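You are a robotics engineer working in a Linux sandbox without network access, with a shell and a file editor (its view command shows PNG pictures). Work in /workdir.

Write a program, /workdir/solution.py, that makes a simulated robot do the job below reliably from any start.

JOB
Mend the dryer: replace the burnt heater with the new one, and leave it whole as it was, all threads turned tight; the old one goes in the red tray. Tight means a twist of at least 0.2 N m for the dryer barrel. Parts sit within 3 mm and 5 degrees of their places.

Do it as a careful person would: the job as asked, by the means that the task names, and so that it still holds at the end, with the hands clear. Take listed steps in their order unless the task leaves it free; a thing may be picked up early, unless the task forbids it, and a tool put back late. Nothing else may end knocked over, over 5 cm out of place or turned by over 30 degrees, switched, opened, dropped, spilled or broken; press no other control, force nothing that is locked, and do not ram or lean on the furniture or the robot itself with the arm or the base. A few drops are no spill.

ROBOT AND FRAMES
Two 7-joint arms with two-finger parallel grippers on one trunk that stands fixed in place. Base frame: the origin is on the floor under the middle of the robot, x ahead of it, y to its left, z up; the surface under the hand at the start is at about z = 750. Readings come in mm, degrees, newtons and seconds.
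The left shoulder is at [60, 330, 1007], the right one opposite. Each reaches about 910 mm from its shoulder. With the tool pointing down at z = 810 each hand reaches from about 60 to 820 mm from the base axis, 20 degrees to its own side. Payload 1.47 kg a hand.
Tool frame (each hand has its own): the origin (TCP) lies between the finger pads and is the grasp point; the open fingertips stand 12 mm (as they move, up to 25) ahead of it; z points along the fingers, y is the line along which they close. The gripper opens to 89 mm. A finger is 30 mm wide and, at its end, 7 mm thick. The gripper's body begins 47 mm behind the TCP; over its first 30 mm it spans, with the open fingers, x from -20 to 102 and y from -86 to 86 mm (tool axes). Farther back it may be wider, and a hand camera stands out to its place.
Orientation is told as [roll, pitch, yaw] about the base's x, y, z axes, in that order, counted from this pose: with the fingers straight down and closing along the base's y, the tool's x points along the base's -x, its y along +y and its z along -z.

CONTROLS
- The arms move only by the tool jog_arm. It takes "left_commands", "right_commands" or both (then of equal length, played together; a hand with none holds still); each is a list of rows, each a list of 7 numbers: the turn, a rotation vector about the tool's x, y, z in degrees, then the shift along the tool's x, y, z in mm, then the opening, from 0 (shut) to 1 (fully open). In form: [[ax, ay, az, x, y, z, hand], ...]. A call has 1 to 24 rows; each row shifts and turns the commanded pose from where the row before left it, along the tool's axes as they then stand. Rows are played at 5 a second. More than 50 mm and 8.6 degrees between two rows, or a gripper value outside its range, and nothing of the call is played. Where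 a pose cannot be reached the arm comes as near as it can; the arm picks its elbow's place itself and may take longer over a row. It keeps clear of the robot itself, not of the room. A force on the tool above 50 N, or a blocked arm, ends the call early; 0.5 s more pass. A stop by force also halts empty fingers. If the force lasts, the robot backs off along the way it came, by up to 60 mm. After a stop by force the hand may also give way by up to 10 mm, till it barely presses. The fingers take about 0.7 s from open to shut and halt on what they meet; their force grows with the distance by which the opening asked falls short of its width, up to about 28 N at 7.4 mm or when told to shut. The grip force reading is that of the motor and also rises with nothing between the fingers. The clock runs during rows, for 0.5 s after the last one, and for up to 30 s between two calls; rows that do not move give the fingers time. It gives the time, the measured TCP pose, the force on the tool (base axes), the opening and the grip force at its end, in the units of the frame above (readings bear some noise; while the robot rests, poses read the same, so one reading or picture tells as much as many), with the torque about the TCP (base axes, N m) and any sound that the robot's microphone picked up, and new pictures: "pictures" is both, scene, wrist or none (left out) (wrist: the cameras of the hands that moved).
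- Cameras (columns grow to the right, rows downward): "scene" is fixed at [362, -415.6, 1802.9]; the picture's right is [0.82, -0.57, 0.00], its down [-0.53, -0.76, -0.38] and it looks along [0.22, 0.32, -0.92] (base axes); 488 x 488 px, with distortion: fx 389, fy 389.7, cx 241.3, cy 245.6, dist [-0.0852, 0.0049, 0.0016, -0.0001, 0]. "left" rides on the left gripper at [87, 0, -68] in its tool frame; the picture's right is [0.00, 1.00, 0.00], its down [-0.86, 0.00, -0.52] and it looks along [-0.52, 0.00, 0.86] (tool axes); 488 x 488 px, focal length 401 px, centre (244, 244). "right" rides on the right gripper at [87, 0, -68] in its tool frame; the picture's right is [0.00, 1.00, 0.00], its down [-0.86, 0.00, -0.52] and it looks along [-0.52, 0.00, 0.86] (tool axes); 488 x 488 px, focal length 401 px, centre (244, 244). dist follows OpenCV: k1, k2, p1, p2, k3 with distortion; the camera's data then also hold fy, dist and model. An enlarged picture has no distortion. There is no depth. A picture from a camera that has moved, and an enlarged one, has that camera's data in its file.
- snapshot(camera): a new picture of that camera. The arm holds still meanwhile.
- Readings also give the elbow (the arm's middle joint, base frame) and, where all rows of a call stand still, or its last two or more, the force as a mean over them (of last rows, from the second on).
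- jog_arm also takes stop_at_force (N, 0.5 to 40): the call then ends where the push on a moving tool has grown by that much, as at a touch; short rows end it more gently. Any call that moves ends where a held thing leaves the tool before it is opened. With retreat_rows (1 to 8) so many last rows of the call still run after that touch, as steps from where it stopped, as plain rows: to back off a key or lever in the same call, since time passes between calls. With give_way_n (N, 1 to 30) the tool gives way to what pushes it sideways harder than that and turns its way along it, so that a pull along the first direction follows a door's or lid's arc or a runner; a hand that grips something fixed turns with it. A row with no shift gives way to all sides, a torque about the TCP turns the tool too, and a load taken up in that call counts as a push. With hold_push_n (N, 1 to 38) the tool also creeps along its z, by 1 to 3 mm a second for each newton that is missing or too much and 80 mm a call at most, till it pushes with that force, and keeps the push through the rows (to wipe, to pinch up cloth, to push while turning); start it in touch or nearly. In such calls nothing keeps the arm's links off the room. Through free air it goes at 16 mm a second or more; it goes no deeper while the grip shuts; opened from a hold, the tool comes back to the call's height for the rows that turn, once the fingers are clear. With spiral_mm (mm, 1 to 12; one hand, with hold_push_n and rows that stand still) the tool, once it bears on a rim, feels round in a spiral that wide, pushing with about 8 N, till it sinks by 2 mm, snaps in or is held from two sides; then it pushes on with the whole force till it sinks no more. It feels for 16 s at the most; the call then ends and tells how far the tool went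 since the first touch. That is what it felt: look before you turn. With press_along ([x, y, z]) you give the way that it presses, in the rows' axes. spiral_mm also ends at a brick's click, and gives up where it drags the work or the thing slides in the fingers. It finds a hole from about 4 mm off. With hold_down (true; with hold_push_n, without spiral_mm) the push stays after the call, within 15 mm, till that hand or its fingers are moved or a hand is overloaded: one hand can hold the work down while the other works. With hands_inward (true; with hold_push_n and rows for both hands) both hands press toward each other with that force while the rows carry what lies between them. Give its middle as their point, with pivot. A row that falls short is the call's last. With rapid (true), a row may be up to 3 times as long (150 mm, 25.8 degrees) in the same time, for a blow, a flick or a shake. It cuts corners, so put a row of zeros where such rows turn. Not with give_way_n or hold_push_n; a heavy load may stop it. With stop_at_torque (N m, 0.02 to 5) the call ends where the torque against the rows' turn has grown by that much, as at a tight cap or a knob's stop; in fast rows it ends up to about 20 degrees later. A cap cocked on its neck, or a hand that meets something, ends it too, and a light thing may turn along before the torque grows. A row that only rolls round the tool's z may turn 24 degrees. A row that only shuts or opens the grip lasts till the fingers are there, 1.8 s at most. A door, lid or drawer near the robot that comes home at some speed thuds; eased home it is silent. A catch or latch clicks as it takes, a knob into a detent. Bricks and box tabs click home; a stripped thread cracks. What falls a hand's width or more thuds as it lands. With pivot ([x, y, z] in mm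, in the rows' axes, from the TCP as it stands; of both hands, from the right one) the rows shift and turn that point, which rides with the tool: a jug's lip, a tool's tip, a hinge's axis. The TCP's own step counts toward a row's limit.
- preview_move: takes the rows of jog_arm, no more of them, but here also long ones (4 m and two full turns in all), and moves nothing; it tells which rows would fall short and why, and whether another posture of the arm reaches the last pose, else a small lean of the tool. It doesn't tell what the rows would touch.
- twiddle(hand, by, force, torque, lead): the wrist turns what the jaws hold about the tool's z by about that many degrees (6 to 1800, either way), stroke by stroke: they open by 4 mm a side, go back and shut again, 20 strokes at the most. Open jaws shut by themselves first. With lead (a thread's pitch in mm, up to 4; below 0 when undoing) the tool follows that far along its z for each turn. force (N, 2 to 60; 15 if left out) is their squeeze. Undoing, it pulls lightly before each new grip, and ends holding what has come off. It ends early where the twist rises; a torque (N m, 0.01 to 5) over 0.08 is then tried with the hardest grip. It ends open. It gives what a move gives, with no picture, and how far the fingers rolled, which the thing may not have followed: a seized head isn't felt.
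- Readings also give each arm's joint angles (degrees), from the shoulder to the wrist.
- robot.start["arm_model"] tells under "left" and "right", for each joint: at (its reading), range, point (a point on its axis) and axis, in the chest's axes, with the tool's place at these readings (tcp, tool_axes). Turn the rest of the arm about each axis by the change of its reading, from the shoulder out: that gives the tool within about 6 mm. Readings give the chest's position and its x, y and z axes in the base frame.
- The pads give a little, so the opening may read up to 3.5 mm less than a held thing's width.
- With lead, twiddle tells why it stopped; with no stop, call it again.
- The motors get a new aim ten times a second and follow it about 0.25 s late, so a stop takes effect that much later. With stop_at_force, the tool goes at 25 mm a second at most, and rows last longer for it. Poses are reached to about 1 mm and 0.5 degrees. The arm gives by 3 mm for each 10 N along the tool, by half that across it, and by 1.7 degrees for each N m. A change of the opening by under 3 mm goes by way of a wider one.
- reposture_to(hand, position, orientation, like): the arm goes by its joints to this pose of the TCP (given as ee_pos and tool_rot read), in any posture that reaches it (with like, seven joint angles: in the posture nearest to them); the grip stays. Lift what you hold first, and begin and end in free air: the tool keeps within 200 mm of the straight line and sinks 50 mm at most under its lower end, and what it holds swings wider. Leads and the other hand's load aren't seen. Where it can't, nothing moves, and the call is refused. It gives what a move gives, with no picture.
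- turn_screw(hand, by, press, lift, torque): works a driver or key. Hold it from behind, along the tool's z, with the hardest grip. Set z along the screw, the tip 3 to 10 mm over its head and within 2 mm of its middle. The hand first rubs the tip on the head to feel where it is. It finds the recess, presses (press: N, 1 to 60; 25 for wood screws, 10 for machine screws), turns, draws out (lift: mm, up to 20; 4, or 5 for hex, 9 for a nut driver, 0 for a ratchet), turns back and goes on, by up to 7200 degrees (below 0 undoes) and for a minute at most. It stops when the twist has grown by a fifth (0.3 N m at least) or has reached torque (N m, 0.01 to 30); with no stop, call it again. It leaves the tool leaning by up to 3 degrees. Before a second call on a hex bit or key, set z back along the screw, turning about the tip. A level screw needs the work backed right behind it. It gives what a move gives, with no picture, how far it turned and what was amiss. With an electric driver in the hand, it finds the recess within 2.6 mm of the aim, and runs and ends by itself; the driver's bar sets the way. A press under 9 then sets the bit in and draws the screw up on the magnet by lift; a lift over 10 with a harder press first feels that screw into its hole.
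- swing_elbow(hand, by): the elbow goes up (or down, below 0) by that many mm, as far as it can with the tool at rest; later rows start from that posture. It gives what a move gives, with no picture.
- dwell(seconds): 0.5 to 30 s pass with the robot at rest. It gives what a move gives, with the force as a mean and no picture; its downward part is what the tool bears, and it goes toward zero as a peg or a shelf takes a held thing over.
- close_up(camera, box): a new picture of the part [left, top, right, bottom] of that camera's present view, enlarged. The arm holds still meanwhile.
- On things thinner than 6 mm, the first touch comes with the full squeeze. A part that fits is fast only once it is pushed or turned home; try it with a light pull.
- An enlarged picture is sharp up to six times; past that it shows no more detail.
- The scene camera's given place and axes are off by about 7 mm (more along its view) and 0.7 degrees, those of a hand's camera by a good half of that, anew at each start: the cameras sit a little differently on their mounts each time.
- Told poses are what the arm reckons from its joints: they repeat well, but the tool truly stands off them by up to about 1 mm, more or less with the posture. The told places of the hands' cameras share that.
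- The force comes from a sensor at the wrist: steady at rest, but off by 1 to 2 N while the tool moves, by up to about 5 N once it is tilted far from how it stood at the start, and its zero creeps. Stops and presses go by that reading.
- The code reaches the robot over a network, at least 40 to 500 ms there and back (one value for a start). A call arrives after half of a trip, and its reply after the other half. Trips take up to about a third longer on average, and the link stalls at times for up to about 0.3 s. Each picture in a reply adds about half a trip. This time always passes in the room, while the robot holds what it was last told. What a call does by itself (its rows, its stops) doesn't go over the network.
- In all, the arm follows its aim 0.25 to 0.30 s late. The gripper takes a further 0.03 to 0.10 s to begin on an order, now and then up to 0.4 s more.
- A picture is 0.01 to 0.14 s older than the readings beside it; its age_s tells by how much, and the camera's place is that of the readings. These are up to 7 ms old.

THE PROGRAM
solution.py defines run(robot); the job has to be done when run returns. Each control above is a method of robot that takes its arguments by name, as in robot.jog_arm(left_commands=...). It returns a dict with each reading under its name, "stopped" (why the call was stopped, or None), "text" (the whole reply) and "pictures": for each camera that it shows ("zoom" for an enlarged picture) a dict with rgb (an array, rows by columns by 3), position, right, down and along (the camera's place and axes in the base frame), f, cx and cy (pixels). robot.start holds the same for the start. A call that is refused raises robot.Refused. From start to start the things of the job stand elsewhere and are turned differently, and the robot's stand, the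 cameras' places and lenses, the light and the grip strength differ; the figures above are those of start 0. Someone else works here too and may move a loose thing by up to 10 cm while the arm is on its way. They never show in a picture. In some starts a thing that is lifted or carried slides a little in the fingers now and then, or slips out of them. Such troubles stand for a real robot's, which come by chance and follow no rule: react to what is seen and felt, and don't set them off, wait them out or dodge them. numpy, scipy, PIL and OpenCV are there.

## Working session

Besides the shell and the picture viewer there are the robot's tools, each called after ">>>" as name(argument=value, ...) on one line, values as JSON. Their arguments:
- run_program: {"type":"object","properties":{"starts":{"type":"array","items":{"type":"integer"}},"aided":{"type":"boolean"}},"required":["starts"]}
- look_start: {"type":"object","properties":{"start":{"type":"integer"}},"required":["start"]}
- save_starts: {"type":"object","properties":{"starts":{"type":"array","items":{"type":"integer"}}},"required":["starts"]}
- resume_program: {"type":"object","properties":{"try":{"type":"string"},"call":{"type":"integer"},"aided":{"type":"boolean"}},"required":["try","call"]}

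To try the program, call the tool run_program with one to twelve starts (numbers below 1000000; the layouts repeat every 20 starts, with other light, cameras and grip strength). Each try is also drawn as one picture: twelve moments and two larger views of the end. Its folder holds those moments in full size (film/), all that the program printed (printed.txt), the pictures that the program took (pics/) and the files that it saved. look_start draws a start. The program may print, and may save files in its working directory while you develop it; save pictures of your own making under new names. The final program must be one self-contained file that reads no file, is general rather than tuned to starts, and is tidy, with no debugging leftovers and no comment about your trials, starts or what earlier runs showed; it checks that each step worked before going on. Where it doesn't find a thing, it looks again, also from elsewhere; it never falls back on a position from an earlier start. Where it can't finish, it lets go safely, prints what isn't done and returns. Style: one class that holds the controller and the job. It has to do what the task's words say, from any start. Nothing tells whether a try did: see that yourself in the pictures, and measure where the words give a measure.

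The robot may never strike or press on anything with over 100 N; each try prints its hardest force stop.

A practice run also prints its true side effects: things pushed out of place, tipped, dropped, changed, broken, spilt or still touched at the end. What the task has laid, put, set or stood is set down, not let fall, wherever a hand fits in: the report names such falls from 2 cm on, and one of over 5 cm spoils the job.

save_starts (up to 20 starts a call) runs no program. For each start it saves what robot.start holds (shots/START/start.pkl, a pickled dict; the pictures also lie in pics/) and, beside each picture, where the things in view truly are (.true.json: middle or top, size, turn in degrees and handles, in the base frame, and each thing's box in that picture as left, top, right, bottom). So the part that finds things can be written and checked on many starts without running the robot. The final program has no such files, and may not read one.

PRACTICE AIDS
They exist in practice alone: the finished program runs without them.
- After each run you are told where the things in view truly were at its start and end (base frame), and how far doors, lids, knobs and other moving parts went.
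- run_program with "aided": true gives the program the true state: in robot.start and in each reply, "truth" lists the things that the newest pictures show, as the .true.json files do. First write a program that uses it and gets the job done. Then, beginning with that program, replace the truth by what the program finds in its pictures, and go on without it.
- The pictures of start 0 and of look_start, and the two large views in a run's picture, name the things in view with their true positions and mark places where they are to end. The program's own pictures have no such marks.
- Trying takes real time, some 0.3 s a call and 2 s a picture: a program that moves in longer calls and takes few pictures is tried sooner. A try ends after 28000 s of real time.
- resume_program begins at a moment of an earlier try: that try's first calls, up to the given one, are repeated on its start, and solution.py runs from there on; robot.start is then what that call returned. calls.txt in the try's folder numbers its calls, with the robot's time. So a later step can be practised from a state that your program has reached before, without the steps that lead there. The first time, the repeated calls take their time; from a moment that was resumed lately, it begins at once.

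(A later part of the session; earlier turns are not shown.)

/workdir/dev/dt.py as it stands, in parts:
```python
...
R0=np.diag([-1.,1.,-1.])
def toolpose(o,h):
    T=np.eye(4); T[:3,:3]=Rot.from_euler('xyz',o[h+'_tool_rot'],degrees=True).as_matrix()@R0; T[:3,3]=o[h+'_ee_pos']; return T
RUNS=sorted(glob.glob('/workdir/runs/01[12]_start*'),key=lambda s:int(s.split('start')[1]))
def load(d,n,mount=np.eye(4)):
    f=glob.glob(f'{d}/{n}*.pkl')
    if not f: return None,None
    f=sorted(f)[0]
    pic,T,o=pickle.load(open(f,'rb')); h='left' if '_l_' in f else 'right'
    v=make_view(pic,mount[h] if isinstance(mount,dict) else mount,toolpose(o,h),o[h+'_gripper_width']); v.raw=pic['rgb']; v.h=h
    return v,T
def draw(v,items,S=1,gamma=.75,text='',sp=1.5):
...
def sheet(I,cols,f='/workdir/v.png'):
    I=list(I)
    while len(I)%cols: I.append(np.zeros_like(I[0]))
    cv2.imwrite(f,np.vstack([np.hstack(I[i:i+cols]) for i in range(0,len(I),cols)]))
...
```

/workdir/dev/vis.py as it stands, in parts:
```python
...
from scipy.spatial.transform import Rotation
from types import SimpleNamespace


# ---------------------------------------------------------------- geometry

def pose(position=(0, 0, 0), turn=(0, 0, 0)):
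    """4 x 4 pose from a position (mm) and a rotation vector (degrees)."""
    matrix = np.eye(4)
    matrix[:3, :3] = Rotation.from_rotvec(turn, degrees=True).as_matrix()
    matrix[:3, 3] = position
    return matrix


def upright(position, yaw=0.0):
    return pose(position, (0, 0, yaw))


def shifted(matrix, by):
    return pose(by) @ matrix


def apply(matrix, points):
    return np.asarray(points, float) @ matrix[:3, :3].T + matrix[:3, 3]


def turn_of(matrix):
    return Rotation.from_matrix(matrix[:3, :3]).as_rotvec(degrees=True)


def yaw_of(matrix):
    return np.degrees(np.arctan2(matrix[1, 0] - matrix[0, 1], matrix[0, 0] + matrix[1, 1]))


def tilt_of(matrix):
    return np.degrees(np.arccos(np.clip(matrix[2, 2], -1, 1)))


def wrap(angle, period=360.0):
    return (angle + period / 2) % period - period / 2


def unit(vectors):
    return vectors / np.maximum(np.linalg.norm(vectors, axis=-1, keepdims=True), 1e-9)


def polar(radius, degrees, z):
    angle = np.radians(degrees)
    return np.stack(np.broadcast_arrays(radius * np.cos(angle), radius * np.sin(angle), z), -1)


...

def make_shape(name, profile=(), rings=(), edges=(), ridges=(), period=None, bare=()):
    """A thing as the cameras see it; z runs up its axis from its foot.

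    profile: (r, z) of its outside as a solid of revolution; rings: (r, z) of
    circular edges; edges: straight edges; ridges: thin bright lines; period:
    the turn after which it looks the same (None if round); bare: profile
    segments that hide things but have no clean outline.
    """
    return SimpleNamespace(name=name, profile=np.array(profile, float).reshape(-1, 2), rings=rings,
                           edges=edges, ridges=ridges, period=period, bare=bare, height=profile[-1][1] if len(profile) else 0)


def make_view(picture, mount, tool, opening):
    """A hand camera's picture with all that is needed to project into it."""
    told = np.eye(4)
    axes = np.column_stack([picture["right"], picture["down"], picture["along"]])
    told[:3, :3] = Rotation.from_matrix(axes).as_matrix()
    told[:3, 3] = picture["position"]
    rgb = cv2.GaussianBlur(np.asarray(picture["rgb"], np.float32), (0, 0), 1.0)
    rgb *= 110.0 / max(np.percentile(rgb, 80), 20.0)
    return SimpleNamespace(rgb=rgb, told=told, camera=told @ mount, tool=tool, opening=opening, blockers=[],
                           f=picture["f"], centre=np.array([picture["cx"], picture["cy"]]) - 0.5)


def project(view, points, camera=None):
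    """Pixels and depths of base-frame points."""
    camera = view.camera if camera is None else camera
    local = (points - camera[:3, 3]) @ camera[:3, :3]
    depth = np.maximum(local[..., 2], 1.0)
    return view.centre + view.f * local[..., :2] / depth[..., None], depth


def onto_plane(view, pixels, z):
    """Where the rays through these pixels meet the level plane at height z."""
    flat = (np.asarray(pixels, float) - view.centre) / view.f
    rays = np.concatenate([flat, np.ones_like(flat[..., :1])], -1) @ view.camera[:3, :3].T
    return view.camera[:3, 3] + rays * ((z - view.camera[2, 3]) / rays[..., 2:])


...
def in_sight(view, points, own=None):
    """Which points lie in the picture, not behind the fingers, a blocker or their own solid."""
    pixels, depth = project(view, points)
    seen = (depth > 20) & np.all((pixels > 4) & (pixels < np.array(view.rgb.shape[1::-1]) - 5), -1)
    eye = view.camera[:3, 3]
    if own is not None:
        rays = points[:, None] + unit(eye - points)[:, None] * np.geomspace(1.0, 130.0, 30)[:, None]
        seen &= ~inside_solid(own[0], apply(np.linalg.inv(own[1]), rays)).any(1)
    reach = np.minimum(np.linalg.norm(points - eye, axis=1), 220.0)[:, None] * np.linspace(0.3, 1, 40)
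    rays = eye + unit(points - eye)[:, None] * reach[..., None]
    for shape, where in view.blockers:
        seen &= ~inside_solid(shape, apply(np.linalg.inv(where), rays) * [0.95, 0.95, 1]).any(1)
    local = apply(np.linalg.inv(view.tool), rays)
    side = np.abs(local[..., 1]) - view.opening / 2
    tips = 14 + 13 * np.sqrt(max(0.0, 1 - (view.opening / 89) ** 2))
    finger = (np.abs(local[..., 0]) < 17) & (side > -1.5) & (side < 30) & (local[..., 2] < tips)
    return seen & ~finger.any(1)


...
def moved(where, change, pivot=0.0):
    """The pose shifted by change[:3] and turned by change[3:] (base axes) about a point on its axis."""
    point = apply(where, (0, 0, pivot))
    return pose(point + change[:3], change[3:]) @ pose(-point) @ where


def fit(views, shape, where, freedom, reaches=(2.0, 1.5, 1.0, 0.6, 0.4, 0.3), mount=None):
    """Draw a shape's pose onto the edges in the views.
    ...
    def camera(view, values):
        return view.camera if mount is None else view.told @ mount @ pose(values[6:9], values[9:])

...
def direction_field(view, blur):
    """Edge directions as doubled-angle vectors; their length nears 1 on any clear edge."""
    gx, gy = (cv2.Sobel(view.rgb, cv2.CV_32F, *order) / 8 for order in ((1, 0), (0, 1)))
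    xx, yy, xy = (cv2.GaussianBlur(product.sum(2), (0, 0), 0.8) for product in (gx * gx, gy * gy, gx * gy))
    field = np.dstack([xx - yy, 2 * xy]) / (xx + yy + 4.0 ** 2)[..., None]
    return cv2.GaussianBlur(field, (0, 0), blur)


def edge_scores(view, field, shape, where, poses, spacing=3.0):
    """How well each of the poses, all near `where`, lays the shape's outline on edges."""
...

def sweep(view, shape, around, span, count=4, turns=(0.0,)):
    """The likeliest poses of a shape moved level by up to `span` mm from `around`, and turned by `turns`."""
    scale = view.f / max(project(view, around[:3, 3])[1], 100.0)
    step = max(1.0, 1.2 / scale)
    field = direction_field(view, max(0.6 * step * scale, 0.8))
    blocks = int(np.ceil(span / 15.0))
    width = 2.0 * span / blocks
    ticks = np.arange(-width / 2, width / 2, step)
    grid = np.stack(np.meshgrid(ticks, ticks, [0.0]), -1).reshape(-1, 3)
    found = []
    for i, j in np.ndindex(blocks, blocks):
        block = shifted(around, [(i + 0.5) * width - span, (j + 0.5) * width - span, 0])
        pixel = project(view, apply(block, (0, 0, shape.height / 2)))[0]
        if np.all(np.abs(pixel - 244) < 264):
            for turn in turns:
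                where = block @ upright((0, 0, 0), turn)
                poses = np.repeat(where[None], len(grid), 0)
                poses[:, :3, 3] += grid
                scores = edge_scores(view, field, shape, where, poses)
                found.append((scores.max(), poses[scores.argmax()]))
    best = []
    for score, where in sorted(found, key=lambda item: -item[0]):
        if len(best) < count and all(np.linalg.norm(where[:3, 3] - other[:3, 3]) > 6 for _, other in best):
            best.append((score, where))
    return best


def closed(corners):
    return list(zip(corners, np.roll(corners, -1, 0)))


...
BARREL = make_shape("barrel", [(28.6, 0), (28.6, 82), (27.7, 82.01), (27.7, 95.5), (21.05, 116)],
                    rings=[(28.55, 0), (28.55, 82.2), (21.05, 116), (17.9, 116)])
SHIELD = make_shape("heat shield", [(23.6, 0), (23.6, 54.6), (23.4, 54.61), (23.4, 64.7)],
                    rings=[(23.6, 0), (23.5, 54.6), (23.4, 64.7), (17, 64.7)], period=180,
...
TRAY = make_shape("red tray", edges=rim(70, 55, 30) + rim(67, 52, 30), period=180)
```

```bash
cd /workdir/dev; python - <<'E'
s=open('vis.py').read()
a=s.index("def sweep("); b=s.index("def closed(")
s=s[:a]+'''def sweep(view, shape, around, span, count, turns=(0.0,), grain=1.2):
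    """The likeliest poses of a shape moved level by up to `span` mm from `around` and turned by `turns`."""
    scale = view.f / max(project(view, apply(around, (0, 0, shape.height / 2)))[1], 100.0)
    step = max(grain / scale, grain / 1.5)
    field = direction_field(view, 0.65 * step * scale)
    blocks = int(np.ceil(span / (12 * step)))
    width = 2.0 * span / blocks
    ticks = np.arange(-width / 2, width / 2, step)
    grid = np.stack(np.meshgrid(ticks, ticks, [0.0]), -1).reshape(-1, 3)
    found = []
    for i, j in np.ndindex(blocks, blocks):
        block = shifted(around, [(i + 0.5) * width - span, (j + 0.5) * width - span, 0])
        pixel = project(view, apply(block, (0, 0, shape.height / 2)))[0]
        for turn in turns if blocks == 1 or np.all(np.abs(pixel - SIZE / 2) < 0.55 * SIZE) else ():
            where = moved(block, np.array([0, 0, 0, 0, 0, turn]), shape.height / 2)
            poses = np.repeat(where[None], len(grid), 0)
            poses[:, :3, 3] += grid
            scores = edge_scores(view, field, shape, where, poses)
            found.append((scores.max(), poses[scores.argmax()]))
    best = []
    for _, where in sorted(found, key=lambda item: -item[0]):
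        if len(best) < count and all(np.abs(where - other).max() > 3 * step for other in best):
            best.append(where)
    return best


def best_of(view, shape, poses):
    """Of these poses, the one whose outline lies best on edges."""
    scale = view.f / max(project(view, poses[0][:3, 3])[1], 100.0)
    field = direction_field(view, max(0.7 * scale, 0.8))
    return max(poses, key=lambda where: edge_scores(view, field, shape, where, where[None])[0])


def steps_of(period, step):
    return np.arange(0, period, step) - period / 2 if period else (0.0,)


def find_standing(view, shape, guess, span, leaning=False):
    """Fit a shape that stands within `span` mm of the guess; it may lean if so told."""
    key = shape.key or shape
    fits = []
    for where in sweep(view, key, upright(guess[:3, 3], yaw_of(guess)), span, 3, steps_of(key.period, 6)):
        if shape.period and not key.period:
            where = best_of(view, shape, [where @ upright((0, 0, 0), turn) for turn in steps_of(shape.period, 4)])
        if leaning:
            leans = [(a, b) for a in range(-20, 21, 4) for b in range(-20, 21, 4) if np.hypot(a, b) <= 22]
            where = best_of(view, shape, [moved(where, np.array([0, 0, 0, a, b, 0]), shape.height) for a, b in leans])
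        lean = 5 if leaning else 0
        fits.append(fit([view], shape, where, [3, 3, 5 if leaning else 2, lean, lean, 4 if shape.period else 0]))
    return max(fits, key=lambda result: result.support, default=SimpleNamespace(pose=guess, support=0.0))


def find_held(view, shape, guess):
    """Fit a shape in the fingers, where it may have slid along them or swung about the pads."""
    scale = view.f / project(view, guess[:3, 3])[1]
    field = direction_field(view, max(0.7 * scale, 0.8))
    in_hand, found = np.linalg.inv(view.tool) @ guess, []
    for swing in range(-15, 16, 3):
        for slide in range(-6, 36, 6):
            around = view.tool @ pose((0, 0, slide)) @ pose(turn=(0, swing, 0)) @ in_hand
            offsets = np.stack(np.meshgrid(np.arange(-5, 5.1), [-1, 0, 1], np.arange(-3, 3.0)), -1).reshape(-1, 3)
            poses = np.repeat(around[None], len(offsets), 0)
            poses[:, :3, 3] += offsets @ view.tool[:3, :3].T
            scores = edge_scores(view, field, shape, around, poses)
            found.append((scores.max(), poses[scores.argmax()]))
    starts = [guess] + [where for _, where in sorted(found, key=lambda item: -item[0])[:3]]
    freedom = [3, 3, 3, 3, 3, 3 if shape.period else 0]
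    return max((fit([view], shape, where, freedom, (1.0, 0.8, 0.6, 0.4, 0.3)) for where in starts),
               key=lambda result: result.support)


def colour_maps(view):
    """How red and how coppery each pixel is, both from 0 to about 1."""
    red, green, blue = np.moveaxis(view.rgb, 2, 0)
    total = red + green + blue + 30
    return (red - 2 * green + blue) / total, np.minimum(red - green, 2 * (green - blue)) / total


def copper_spots(view, count=5):
    """Desk positions of the most coppery spots of a heater's size."""
    scale = view.f / (view.camera[2, 3] - DESK) * 0.85
    copper = colour_maps(view)[1]
    spots = cv2.GaussianBlur(copper, (0, 0), 8 * scale) - cv2.GaussianBlur(copper, (0, 0), 30 * scale)
    places = []
    for _ in range(count):
        pixel = cv2.minMaxLoc(spots)[3]
        places.append(onto_plane(view, pixel, DESK + 30) - [0, 0, 30])
        cv2.circle(spots, pixel, int(45 * scale), -1.0, -1)
    return places


def red_rectangles(view):
    """Rough poses of red patches of about the tray's size, the likeliest first."""
    mask = cv2.morphologyEx((colour_maps(view)[0] > 0.16).astype(np.uint8), cv2.MORPH_OPEN, np.ones((3, 3)))
    found = []
    for contour in cv2.findContours(mask, cv2.RETR_EXTERNAL, cv2.CHAIN_APPROX_NONE)[0]:
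        corners = onto_plane(view, contour[:, 0], DESK + 22)[:, :2].astype(np.float32)
        centre, (length, width), angle = cv2.minAreaRect(corners)
        if length < width:
            length, width, angle = width, length, angle + 90
        if width > 50:
            found.append((abs(length - 142) + abs(width - 114), upright([*centre, DESK], angle)))
    return [where for _, where in sorted(found, key=lambda item: item[0])]


'''+s[b:]
s=s.replace("period=None, bare=()):","period=None, bare=(), key=None):").replace("bare=bare, height=profile[-1][1] if len(profile) else 0)","bare=bare, key=key,\n                           height=max([z for _, z in profile] + [end[2] for _, end in [*edges, *ridges]]))")
s=s.replace("from types import SimpleNamespace\n","from types import SimpleNamespace\n\nDESK = 750.0\nSIZE = 488\n")
a=s.index("SHIELD = ")
s=s[:a]+'''SLEEVE = make_shape("heat shield", [(23.6, 0), (23.6, 54.6), (23.4, 54.61), (23.4, 64.7)],
                    rings=[(23.6, 0), (23.5, 54.6), (23.4, 64.7), (17, 64.7)])
SHIELD = make_shape("heat shield", SLEEVE.profile, SLEEVE.rings, period=180, key=SLEEVE,
                    edges=[((-9, 4.6 * bar + side, 65), (9, 4.6 * bar + side, 65))
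                           for bar in range(-2, 3) for side in (-1.07, 1.07)])
STAR = [(polar(3, a, 48), polar(18.5, a, 48)) for a in range(0, 360, 60)]
FINS = [(polar(19, a, 12), polar(19, a, 47)) for a in range(0, 360, 60)]
HEATER = make_shape("new heater", [(23.5, 0), (23.5, 3), (19.8, 3.01), (19.8, 10), (18, 10.01), (18, 47.9)],
                    rings=[(23.5, 0), (23.5, 3), (19.8, 3), (19.8, 10)], ridges=STAR + FINS, period=60, bare=(2, 4),
                    key=make_shape("star", ridges=STAR, period=60))
BURNT = make_shape("burnt heater", HEATER.profile, rings=[(23.5, 0)], edges=STAR + FINS, period=60, bare=(2, 4))
'''+s[s.index("BODY = "):]
open('vis.py','w').write(s)
E
cat > t7.py <<'E'
from dt import *
import json,time
CAL=pickle.load(open('cal.pkl','rb')); RUNS=[d for d in RUNS if not d.endswith('start5')]
def tp(t,h,dy=0):
    return np.array(t['centre'])
def test(tag,n,name,shape,f,off=0,show=None):
    E=[];t0=time.time()
    for d in RUNS:
        v,T=load(d,n,CAL[d])
        if v is None or T[name]['tilt']>25: continue
        t=T[name]; c=np.array(t['centre'],float)
        r=f(v,c,t,d); cc=apply(r.pose,(0,0,off))
        e=[*(cc-c),tilt_of(r.pose)-t['tilt'],wrap(yaw_of(r.pose)-t['yaw']-(90 if shape is SHIELD else 0),shape.period) if shape.period else 0,r.support]; E.append(e)
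        if np.abs(e[:3]).max()>2.5 or abs(e[3])>2 or abs(e[4])>3: print('    odd',d[-10:],np.array(e),t['tilt']); show is not None and show.append(draw(v,[(shape,r.pose)],text=d[-8:]+n))
    E=np.array(E); print(tag,n,'mean',E.mean(0),'std',E.std(0),'minsup %.2f'%E[:,5].min(),'%.2fs'%((time.time()-t0)/len(E)))
rng=np.random.default_rng(0); I=[]
def st(shape,z,lean=False,span=14): return lambda v,c,t,d: find_standing(v,shape,upright([*(c[:2]+rng.uniform(-8,8,2)),z]),span,lean)
def hd(shape,depth,yaw): return lambda v,c,t,d: find_held(v,shape,upright(v.tool[:3,3]-[0,0,depth],yaw))
test('barrel','p28','dryer barrel',BARREL,st(BARREL,750),45,I)
test('shield','p25','heat shield',SHIELD,st(SHIELD,750),27.5,I)
test('shield','p12','heat shield',SHIELD,st(SHIELD,817),27.5,I)
test('heater','p20','new heater',HEATER,st(HEATER,754,True),24,I)
test('heater','p22','new heater',HEATER,st(HEATER,754,True),24,I)
test('heater','p24','new heater',HEATER,st(HEATER,814),24,I)
test('burnt','p15','burnt heater',BURNT,st(BURNT,814),24,I)
test('burnt','p18','burnt heater',BURNT,st(BURNT,754),24,I)
test('hbarrel','p11','dryer barrel',BARREL,hd(BARREL,76,0),45,I)
test('hbarrel','p29','dryer barrel',BARREL,hd(BARREL,76,0),45,I)
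test('hshield','p14','heat shield',SHIELD,hd(SHIELD,43,0),27.5,I)
test('hshield','p26','heat shield',SHIELD,hd(SHIELD,43,0),27.5,I)
test('hnew','p23','new heater',HEATER,hd(HEATER,39,90),24,I)
test('hold','p16','burnt heater',BURNT,hd(BURNT,39,90),24,I)
test('hold','p17','burnt heater',BURNT,hd(BURNT,39,90),24,I)
for d in RUNS:
    v,T=load(d,'p06',CAL[d]); H=load(d,'p20')[1]['new heater']['centre']; print([int(np.linalg.norm(p[:2]-H[:2])) for p in copper_spots(v,2)],end=' ')
print()
for d in RUNS:
    v,T=load(d,'p01',CAL[d]); t=T['red tray']; R=red_rectangles(v); r=find_standing(v,TRAY,R[0],10) if 0 else fit([v],TRAY,R[0],[5,5,0,0,0,5],(5,4,3,2,1,.6)); print(len(R),np.round(R[0][:2,3]-t['centre'][:2]),np.round(r.pose[:2,3]-t['centre'][:2]),'%.2f'%r.support,end='; ')
if I: sheet([cv2.resize(i,(390,390)) for i in I[:10]],5)
E
python t7.py
```

```text
barrel p28 mean [-0.05  0.14  0.16  0.    0.    0.88] std [0.48 0.46 0.31 0.   0.   0.03] minsup 0.83 0.12s
shield p25 mean [-0.17  0.09  0.71  0.   -0.25  0.89] std [0.53 0.52 0.35 0.   0.76 0.01] minsup 0.86 0.32s
shield p12 mean [-0.28  0.13  0.37  0.   -0.22  0.85] std [0.49 0.53 0.26 0.   0.47 0.04] minsup 0.71 0.31s
heater p20 mean [-0.44  0.05  0.57  0.22 -0.21  0.73] std [0.4  0.6  0.61 0.24 0.7  0.04] minsup 0.66 0.53s
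    odd 012_start3 [-0.73 -0.03  0.7   2.43  9.96  0.61] 0
    odd 012_start7 [  0.49   2.74   6.69  22.13 -11.83   0.51] 0
    odd 12_start11 [ 2.35  1.84  4.59 13.82 -0.07  0.54] 0
heater p22 mean [-0.04  0.3   0.97  2.64 -0.22  0.77] std [0.79 0.91 1.92 6.24 4.04 0.12] minsup 0.51 0.53s
heater p24 mean [ 0.02  0.12 -0.08  0.   -0.13  0.72] std [0.54 0.58 0.27 0.   0.46 0.04] minsup 0.63 0.16s
burnt p15 mean [-0.65  0.21  1.28  0.   -0.86  0.82] std [0.6  0.57 0.3  0.   0.64 0.03] minsup 0.78 0.26s
    odd 012_start2 [-0.99  0.72  3.23  0.   -0.83  0.72] 0
    odd 012_start3 [-0.32  1.71  3.44  0.    0.33  0.64] 0
    odd 012_start7 [-0.1   0.54  2.9   0.    0.13  0.65] 0
    odd 12_start11 [-0.28  0.51 -0.22  0.    3.46  0.64] 0
    odd 12_start12 [-0.88 -0.41  3.11  0.   -0.52  0.74] 0
burnt p18 mean [-0.23  0.22  2.    0.    0.    0.68] std [0.49 0.62 1.11 0.   1.37 0.04] minsup 0.61 0.26s
hbarrel p11 mean [ 0.   -0.05 -0.14  0.33  0.    0.92] std [0.44 0.46 0.41 0.15 0.   0.02] minsup 0.88 0.45s
hbarrel p29 mean [-0.3   0.2  -0.23  0.14  0.    0.92] std [0.51 0.56 0.42 0.09 0.   0.02] minsup 0.86 0.44s
hshield p14 mean [ 0.2   0.12  0.    0.51 -0.54  0.85] std [0.44 0.51 0.4  0.37 0.83 0.02] minsup 0.82 0.52s
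    odd 012_start0 [-0.2   0.69  0.13  0.32 -3.22  0.79] 0
    odd 012_start9 [ 0.6  -0.79 -0.24  0.59 -3.04  0.77] 0
hshield p26 mean [-0.04  0.06 -0.07  0.49 -1.01  0.78] std [0.58 0.56 0.38 0.12 1.13 0.03] minsup 0.69 0.51s
    odd 11_start10 [-0.29 -0.03  0.75  0.39  7.13  0.51] 0
hnew p23 mean [ 0.05  0.19 -0.07  0.22  0.49  0.77] std [0.67 0.47 0.57 0.43 1.9  0.08] minsup 0.51 0.48s
    odd 12_start12 [ 1.   -0.35 -1.38  3.4  -0.36  0.75] 0
hold p16 mean [-0.28  0.16  0.42  0.53 -1.3   0.83] std [0.67 0.51 0.72 0.83 0.53 0.05] minsup 0.75 0.29s
hold p17 mean [-0.91  0.27  1.17  0.78 -0.87  0.87] std [0.38 0.55 0.38 0.39 0.75 0.03] minsup 0.78 0.29s
[11, 347] [13, 299] [18, 325] [168, 19] [10, 278] [11, 180] [15, 308] [15, 275] [15, 446] [10, 260] [17, 381] [335, 13] [268, 228] [418, 347] [11, 271] 
1 [0. 1.] [1. 0.] 0.85; 1 [-1. -1.] [-1. -1.] 0.89; 1 [-0. -1.] [-0. -0.] 0.98; 1 [0. 3.] [1. 3.] 0.98; 1 [1. 2.] [1. 2.] 0.98; 1 [0. 1.] [ 0. -0.] 0.95; 1 [ 1. -0.] [ 1. -0.] 0.97; 1 [-1.  2.] [-0.  2.] 0.98; 1 [ 0. -1.] [0. 0.] 0.97; 1 [-1. -1.] [-0. -1.] 0.92; 1 [-0.  2.] [-0.  2.] 0.94; 1 [-3. -2.] [-2. -2.] 0.98; 1 [-0. -1.] [ 0. -1.] 0.97; 1 [-1. -0.] [-1.  0.] 0.97; 1 [-0.  2.] [-0.  1.] 0.95; 
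```

```bash
cd /workdir/dev; cat > t8.py <<'E'
from dt import *
CAL=pickle.load(open('cal.pkl','rb')); I=[]
for s in(3,7,11):
    d=f'/workdir/runs/012_start{s}'; v,T=load(d,'p22',CAL[d]); c=T['new heater']['centre']
    W=sweep(v,HEATER.key,upright([c[0],c[1],754]),14,3,steps_of(60,6)); I.append(draw(v,[(HEATER.key,w) for w in W]))
    print([ (w[:3,3]-c,round(wrap(yaw_of(w)-T['new heater']['yaw'],60))) for w in W])
for s in(4,12,13,14):
    d=f'/workdir/runs/012_start{s}'; v,T=load(d,'p06',CAL[d]); im=draw(v,[])
    for k,p in enumerate(copper_spots(v)): u=project(v,p+[0,0,30])[0]; cv2.putText(im,str(k),(int(u[0]),int(u[1])),0,.6,(0,255,0),2)
    I.append(im)
sheet([cv2.resize(i,(400,400),interpolation=cv2.INTER_AREA) for i in I],4)
E
python t8.py
```

```text
[(array([ -3.6,  -0.4, -20. ]), -1), (array([ -3.6,  -3.6, -20. ]), 11), (array([  4. ,   9.6, -20. ]), -1)]
[(array([ -3.6,  -2. , -20. ]), -1), (array([  8.8,  -1.2, -20. ]), -1), (array([ 12.,   0., -20.]), 5)]
[(array([ -2.8,  -2. , -20. ]), 0), (array([ 12.8,  -3.6, -20. ]), -6), (array([  9.6,  -4.4, -20. ]), -18)]
```

View /workdir/v.png

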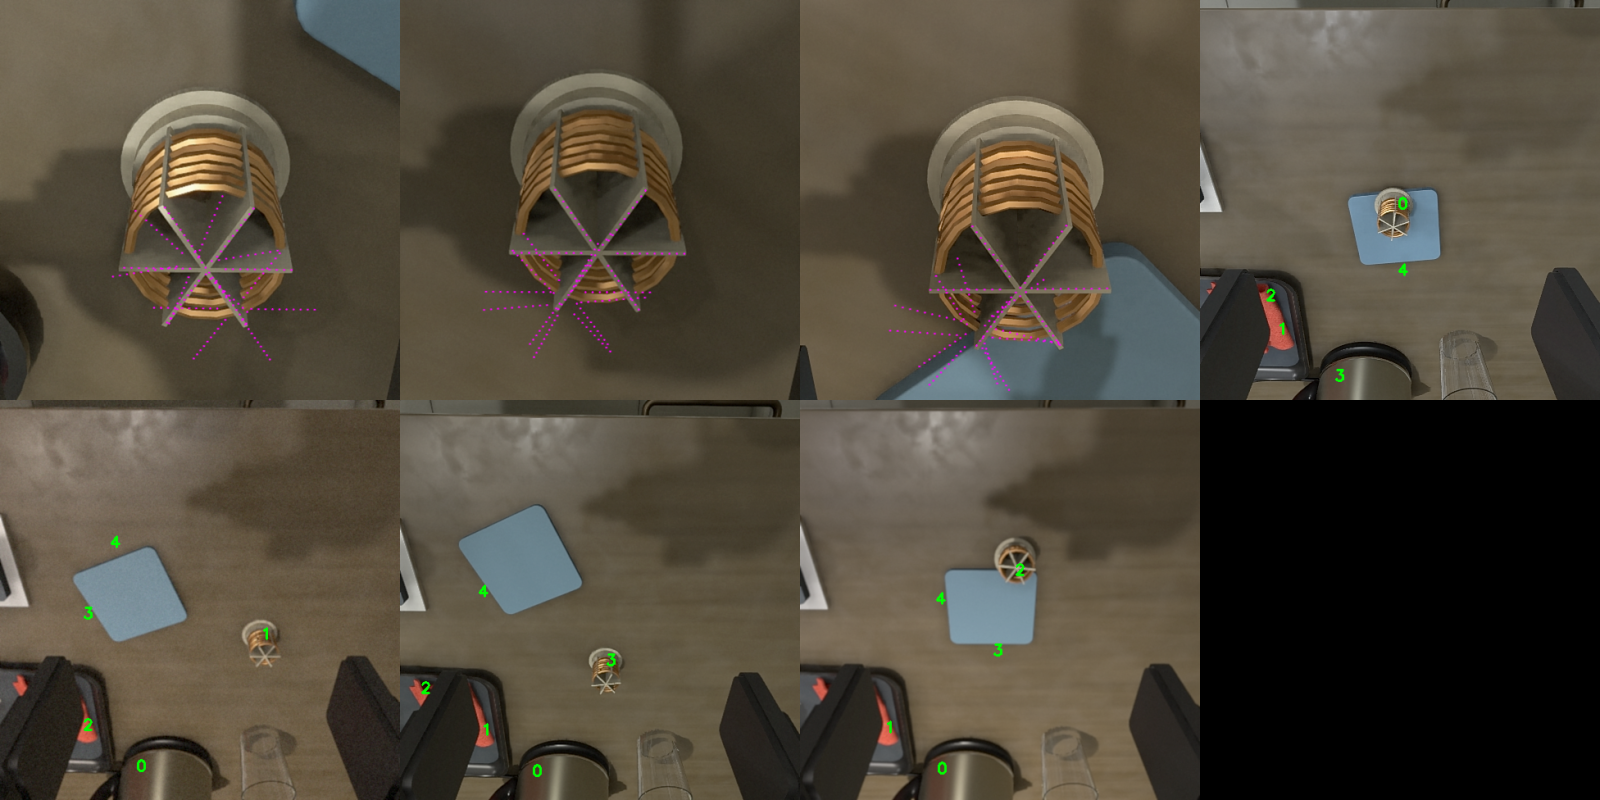

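```bash
cd /workdir/dev; python - <<'E'
s=open('vis.py').read()
a=s.index("def best_of("); b=s.index("def steps_of(")
s=s[:a]+'''def best_of(view, shape, poses, count=1):
    """Of these poses, those whose outline lies best on edges."""
    scale = view.f / max(project(view, poses[0][:3, 3])[1], 100.0)
    field = direction_field(view, max(0.7 * scale, 0.8))
    return sorted(poses, key=lambda where: -edge_scores(view, field, shape, where, where[None])[0])[:count]


'''+s[b:]
a=s.index("def find_standing("); b=s.index("def find_held(")
s=s[:a]+'''def best_fit(view, shape, starts, freedom, reaches=(2.0, 1.5, 1.0, 0.6, 0.4, 0.3)):
    return max((fit([view], shape, where, freedom, reaches) for where in starts),
               key=lambda result: result.support, default=SimpleNamespace(pose=np.eye(4), support=0.0))


def find_standing(view, shape, guess, span, leaning=False):
    """Fit a shape that stands within `span` mm of the guess; it may lean if so told."""
    key = shape.key or shape
    spin = 4 if shape.period else 0
    starts = sweep(view, key, upright(guess[:3, 3], yaw_of(guess)), span, 3, steps_of(key.period, 6))
    if shape.period and not key.period:
        starts = [best_of(view, shape, [where @ upright((0, 0, 0), turn) for turn in steps_of(shape.period, 4)])[0]
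                  for where in starts]
    if not leaning or not starts:
        return best_fit(view, shape, starts, [3, 3, 2, 0, 0, spin])
    top = best_fit(view, key, starts, [3, 3, 3, 0, 0, spin], (1.0, 0.6, 0.4)).pose
    ray = unit(apply(top, (0, 0, shape.height)) - view.camera[:3, 3])
    leans = [(a, b) for a in range(-21, 22, 3) for b in range(-21, 22, 3) if np.hypot(a, b) < 22]
    poses = [moved(top, np.array([*(ray * depth), a, b, 0]), shape.height) for a, b in leans for depth in (-4, 0, 4)]
    starts = best_of(view, shape, poses, 5) + [shifted(top, ray * depth) for depth in (-4, 0, 4)]
    return best_fit(view, shape, starts, [3, 3, 4, 5, 5, spin], (1.5, 1.0, 1.0, 0.6, 0.4, 0.3))


'''+s[b:]
s=s.replace('''    freedom = [3, 3, 3, 3, 3, 3 if shape.period else 0]
    return max((fit([view], shape, where, freedom, (1.0, 0.8, 0.6, 0.4, 0.3)) for where in starts),
               key=lambda result: result.support)
''','''    if shape.period:
        starts += best_of(view, shape, [where @ upright((0, 0, 0), turn) for where in starts[:2] for turn in range(-15, 16, 3)])
    return best_fit(view, shape, starts, [3, 3, 3, 3, 3, 3 if shape.period else 0], (1.0, 0.8, 0.6, 0.4, 0.3))
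''')
s=s.replace('''    return (red - 2 * green + blue) / total, np.minimum(red - green, 2 * (green - blue)) / total
''','''    return (red - 2 * green + blue) / total, np.minimum(red - green, 3 * (green - blue) - (red - green) / 2) / total
''')
s=s.replace('''    copper = colour_maps(view)[1]
    spots = cv2.GaussianBlur(copper, (0, 0), 8 * scale) - cv2.GaussianBlur(copper, (0, 0), 30 * scale)
''','''    copper = colour_maps(view)[1]
    busy = np.linalg.norm(direction_field(view, 0.5), axis=2)
    spots = cv2.GaussianBlur(np.maximum(copper - np.median(copper), 0) * busy, (0, 0), 9 * scale)
''')
open('vis.py','w').write(s)
s=open('t7.py').read()
import re
s='\n'.join(l for l in s.split('\n') if not (l.startswith('test(') and 'HEATER' not in l) and 'red_rect' not in l).replace("for d in RUNS:\nif I","if I")
open('t7b.py','w').write(s)
E
python t7b.py
```

```text
heater p20 mean [-0.47  0.05  0.63  0.23 -0.21  0.73] std [0.41 0.6  0.61 0.24 0.71 0.04] minsup 0.66 0.84s
heater p22 mean [-0.25  0.03  0.19  0.1  -0.23  0.83] std [0.49 0.49 0.4  0.17 0.7  0.04] minsup 0.76 0.86s
heater p24 mean [ 0.02  0.12 -0.08  0.   -0.13  0.72] std [0.54 0.58 0.27 0.   0.46 0.04] minsup 0.63 0.15s
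hnew p23 mean [ 0.08  0.18 -0.12  0.24  0.02  0.79] std [0.69 0.48 0.49 0.45 0.68 0.04] minsup 0.74 0.53s
[10, 312] [7, 256] [16, 23] [16, 232] [10, 301] [7, 237] [14, 379] [14, 341] [14, 25] [10, 321] [17, 342] [14, 307] [15, 228] [14, 378] [10, 285] 
```

```bash
cd /workdir/dev; python - <<'E'
s=open('vis.py').read()
# hand frame: z up, x ahead, y along the closing line
s=s.replace('''def make_view(picture, mount, tool, opening):
    """A hand camera's picture with all that is needed to project into it."""
    told = np.eye(4)
    axes = np.column_stack([picture["right"], picture["down"], picture["along"]])
    told[:3, :3] = Rotation.from_matrix(axes).as_matrix()
    told[:3, 3] = picture["position"]
''','''def told_camera(picture):
    axes = np.column_stack([picture["right"], picture["down"], picture["along"]])
    return pose(picture["position"], turn_of(axes))


def make_view(picture, mount, hand, opening):
    """A hand camera's picture with all that is needed to project into it."""
    told = told_camera(picture)
''')
s=s.replace("camera=told @ mount, tool=tool,","camera=told @ mount, hand=hand,")
s=s.replace("local = apply(np.linalg.inv(view.tool), rays)","local = apply(np.linalg.inv(view.hand), rays)").replace("(local[..., 2] < tips)","(local[..., 2] > -tips)")
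s=s.replace("np.linalg.inv(view.tool) @ guess","np.linalg.inv(view.hand) @ guess").replace("view.tool @ pose((0, 0, slide))","view.hand @ pose((0, 0, -slide))").replace("view.tool[:3, :3].T","view.hand[:3, :3].T")
s+='''JIG = make_shape("jig", edges=closed([(-60, -60, 8), (150, -60, 8), (150, 60, 8), (-60, 60, 8)]), period=360)
'''
open('vis.py','w').write(s)
s=open('dt.py').read()
s=s.replace(".as_matrix()@R0;",".as_matrix();")
open('dt.py','w').write(s)
E
cat > t9.py <<'E'
from dt import *
import json,time
print(list(json.load(open('/workdir/shots/0/pics/000_left.true.json')))[:3])
CAL=pickle.load(open('cal.pkl','rb')); I=[]
for s in range(0,20):
    st=pickle.load(open(f'/workdir/shots/{s}/start.pkl','rb')); J=json.load(open(f'/workdir/shots/{s}/pics/000_left.true.json')); J=J['things'] if isinstance(J,dict) else J
    T={t['name']:t for t in J if 'centre' in t}
    v=make_view(st['pictures']['left'],np.eye(4),toolpose(st,'left'),88); v.raw=st['pictures']['left']['rgb']
    if 'dryer nozzle' not in T: continue
    t=time.time(); W=sweep(v,BARREL,upright(onto_plane(v,v.centre,804)),330,5,grain=2.2); t=time.time()-t
    c=np.array(T['dryer nozzle']['centre']); R=[find_standing(v,BARREL,w,5) for w in W]
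    print(s,'%.1fs'%t,[(int(np.linalg.norm(r.pose[:2,3]-c[:2])),round(r.support,2)) for r in R],end=' ')
    D=max(R,key=lambda r:r.support).pose
    j=best_of(v,JIG,[upright([*D[:2,3],750],a) for a in range(0,360,2)],3); r=best_fit(v,JIG,j,[3,3,0,0,0,3],(4,3,2,1,.6)); print('jig %.1f %.2f'%(yaw_of(r.pose),r.support))
    if len(I)<4: I.append(draw(v,[(BARREL,D),(JIG,r.pose)],sp=3))
sheet(I,4)
E
python t9.py
```

```text
['time_s', 'things']
0 1.8s [(5, 0.76), (354, 0.65), (363, 0.49), (80, 0.22), (353, 0.65)] jig -90.1 0.53
1 1.5s [(4, 0.74), (355, 0.72), (181, 0.76), (350, 0.55), (373, 0.24)] jig -146.6 0.32
2 1.5s [(3, 0.75), (367, 0.59), (404, 0.29), (379, 0.23), (75, 0.28)] jig -90.2 0.58
3 1.5s [(440, 0.65), (488, 0.99), (3, 0.9), (4, 0.67), (145, 0.62)] jig 17.3 0.31
4 1.4s [(2, 0.8), (375, 0.41), (418, 0.23), (369, 0.4), (60, 0.31)] jig -89.8 0.83
5 1.5s [(4, 0.71), (169, 0.66), (130, 0.87), (90, 0.52), (332, 0.29)] jig 15.0 0.46
6 1.6s [(8, 0.74), (357, 0.71), (375, 0.27), (357, 0.71), (350, 0.62)] jig -89.8 0.81
7 1.5s [(4, 0.72), (131, 0.62), (368, 0.27), (401, 0.0), (131, 0.64)] jig -90.2 0.82
8 1.5s [(4, 0.81), (74, 0.3), (538, 0.0), (420, 0.39), (388, 0.22)] jig -90.5 0.62
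9 1.6s [(8, 0.82), (201, 0.92), (30, 0.31), (55, 0.47), (347, 0.43)] jig -20.0 0.50
10 1.6s [(3, 0.85), (57, 0.33), (72, 0.31), (369, 0.39), (342, 0.0)] jig -90.2 0.84
11 1.7s [(3, 0.8), (386, 0.27), (123, 0.5), (319, 0.79), (193, 0.52)] jig -90.1 0.73
12 1.6s [(0, 0.71), (406, 0.26), (379, 0.41), (74, 0.34), (395, 0.23)] jig -89.9 0.64
13 1.5s [(7, 0.77), (66, 0.34), (419, 0.3), (442, 0.38), (452, 0.38)] jig -90.4 0.66
14 1.5s [(5, 0.72), (503, 0.0), (231, 0.0), (77, 0.31), (338, 0.19)] jig -89.9 0.78
15 1.7s [(1, 0.73), (351, 0.62), (366, 0.51), (419, 0.0), (393, 0.39)] jig -90.3 0.64
16 1.6s [(442, 0.72), (424, 0.49), (419, 0.62), (59, 0.41), (413, 0.47)] jig 33.0 0.18
17 1.7s [(7, 0.91), (243, 0.0), (492, 0.82), (335, 0.14), (435, 0.52)] jig -90.4 0.81
18 1.7s [(4, 0.72), (372, 0.66), (387, 0.26), (367, 0.64), (78, 0.28)] jig -90.0 0.61
19 1.7s [(1, 0.81), (2, 0.55), (382, 0.28), (358, 0.55), (183, 0.5)] jig -89.2 0.87
```

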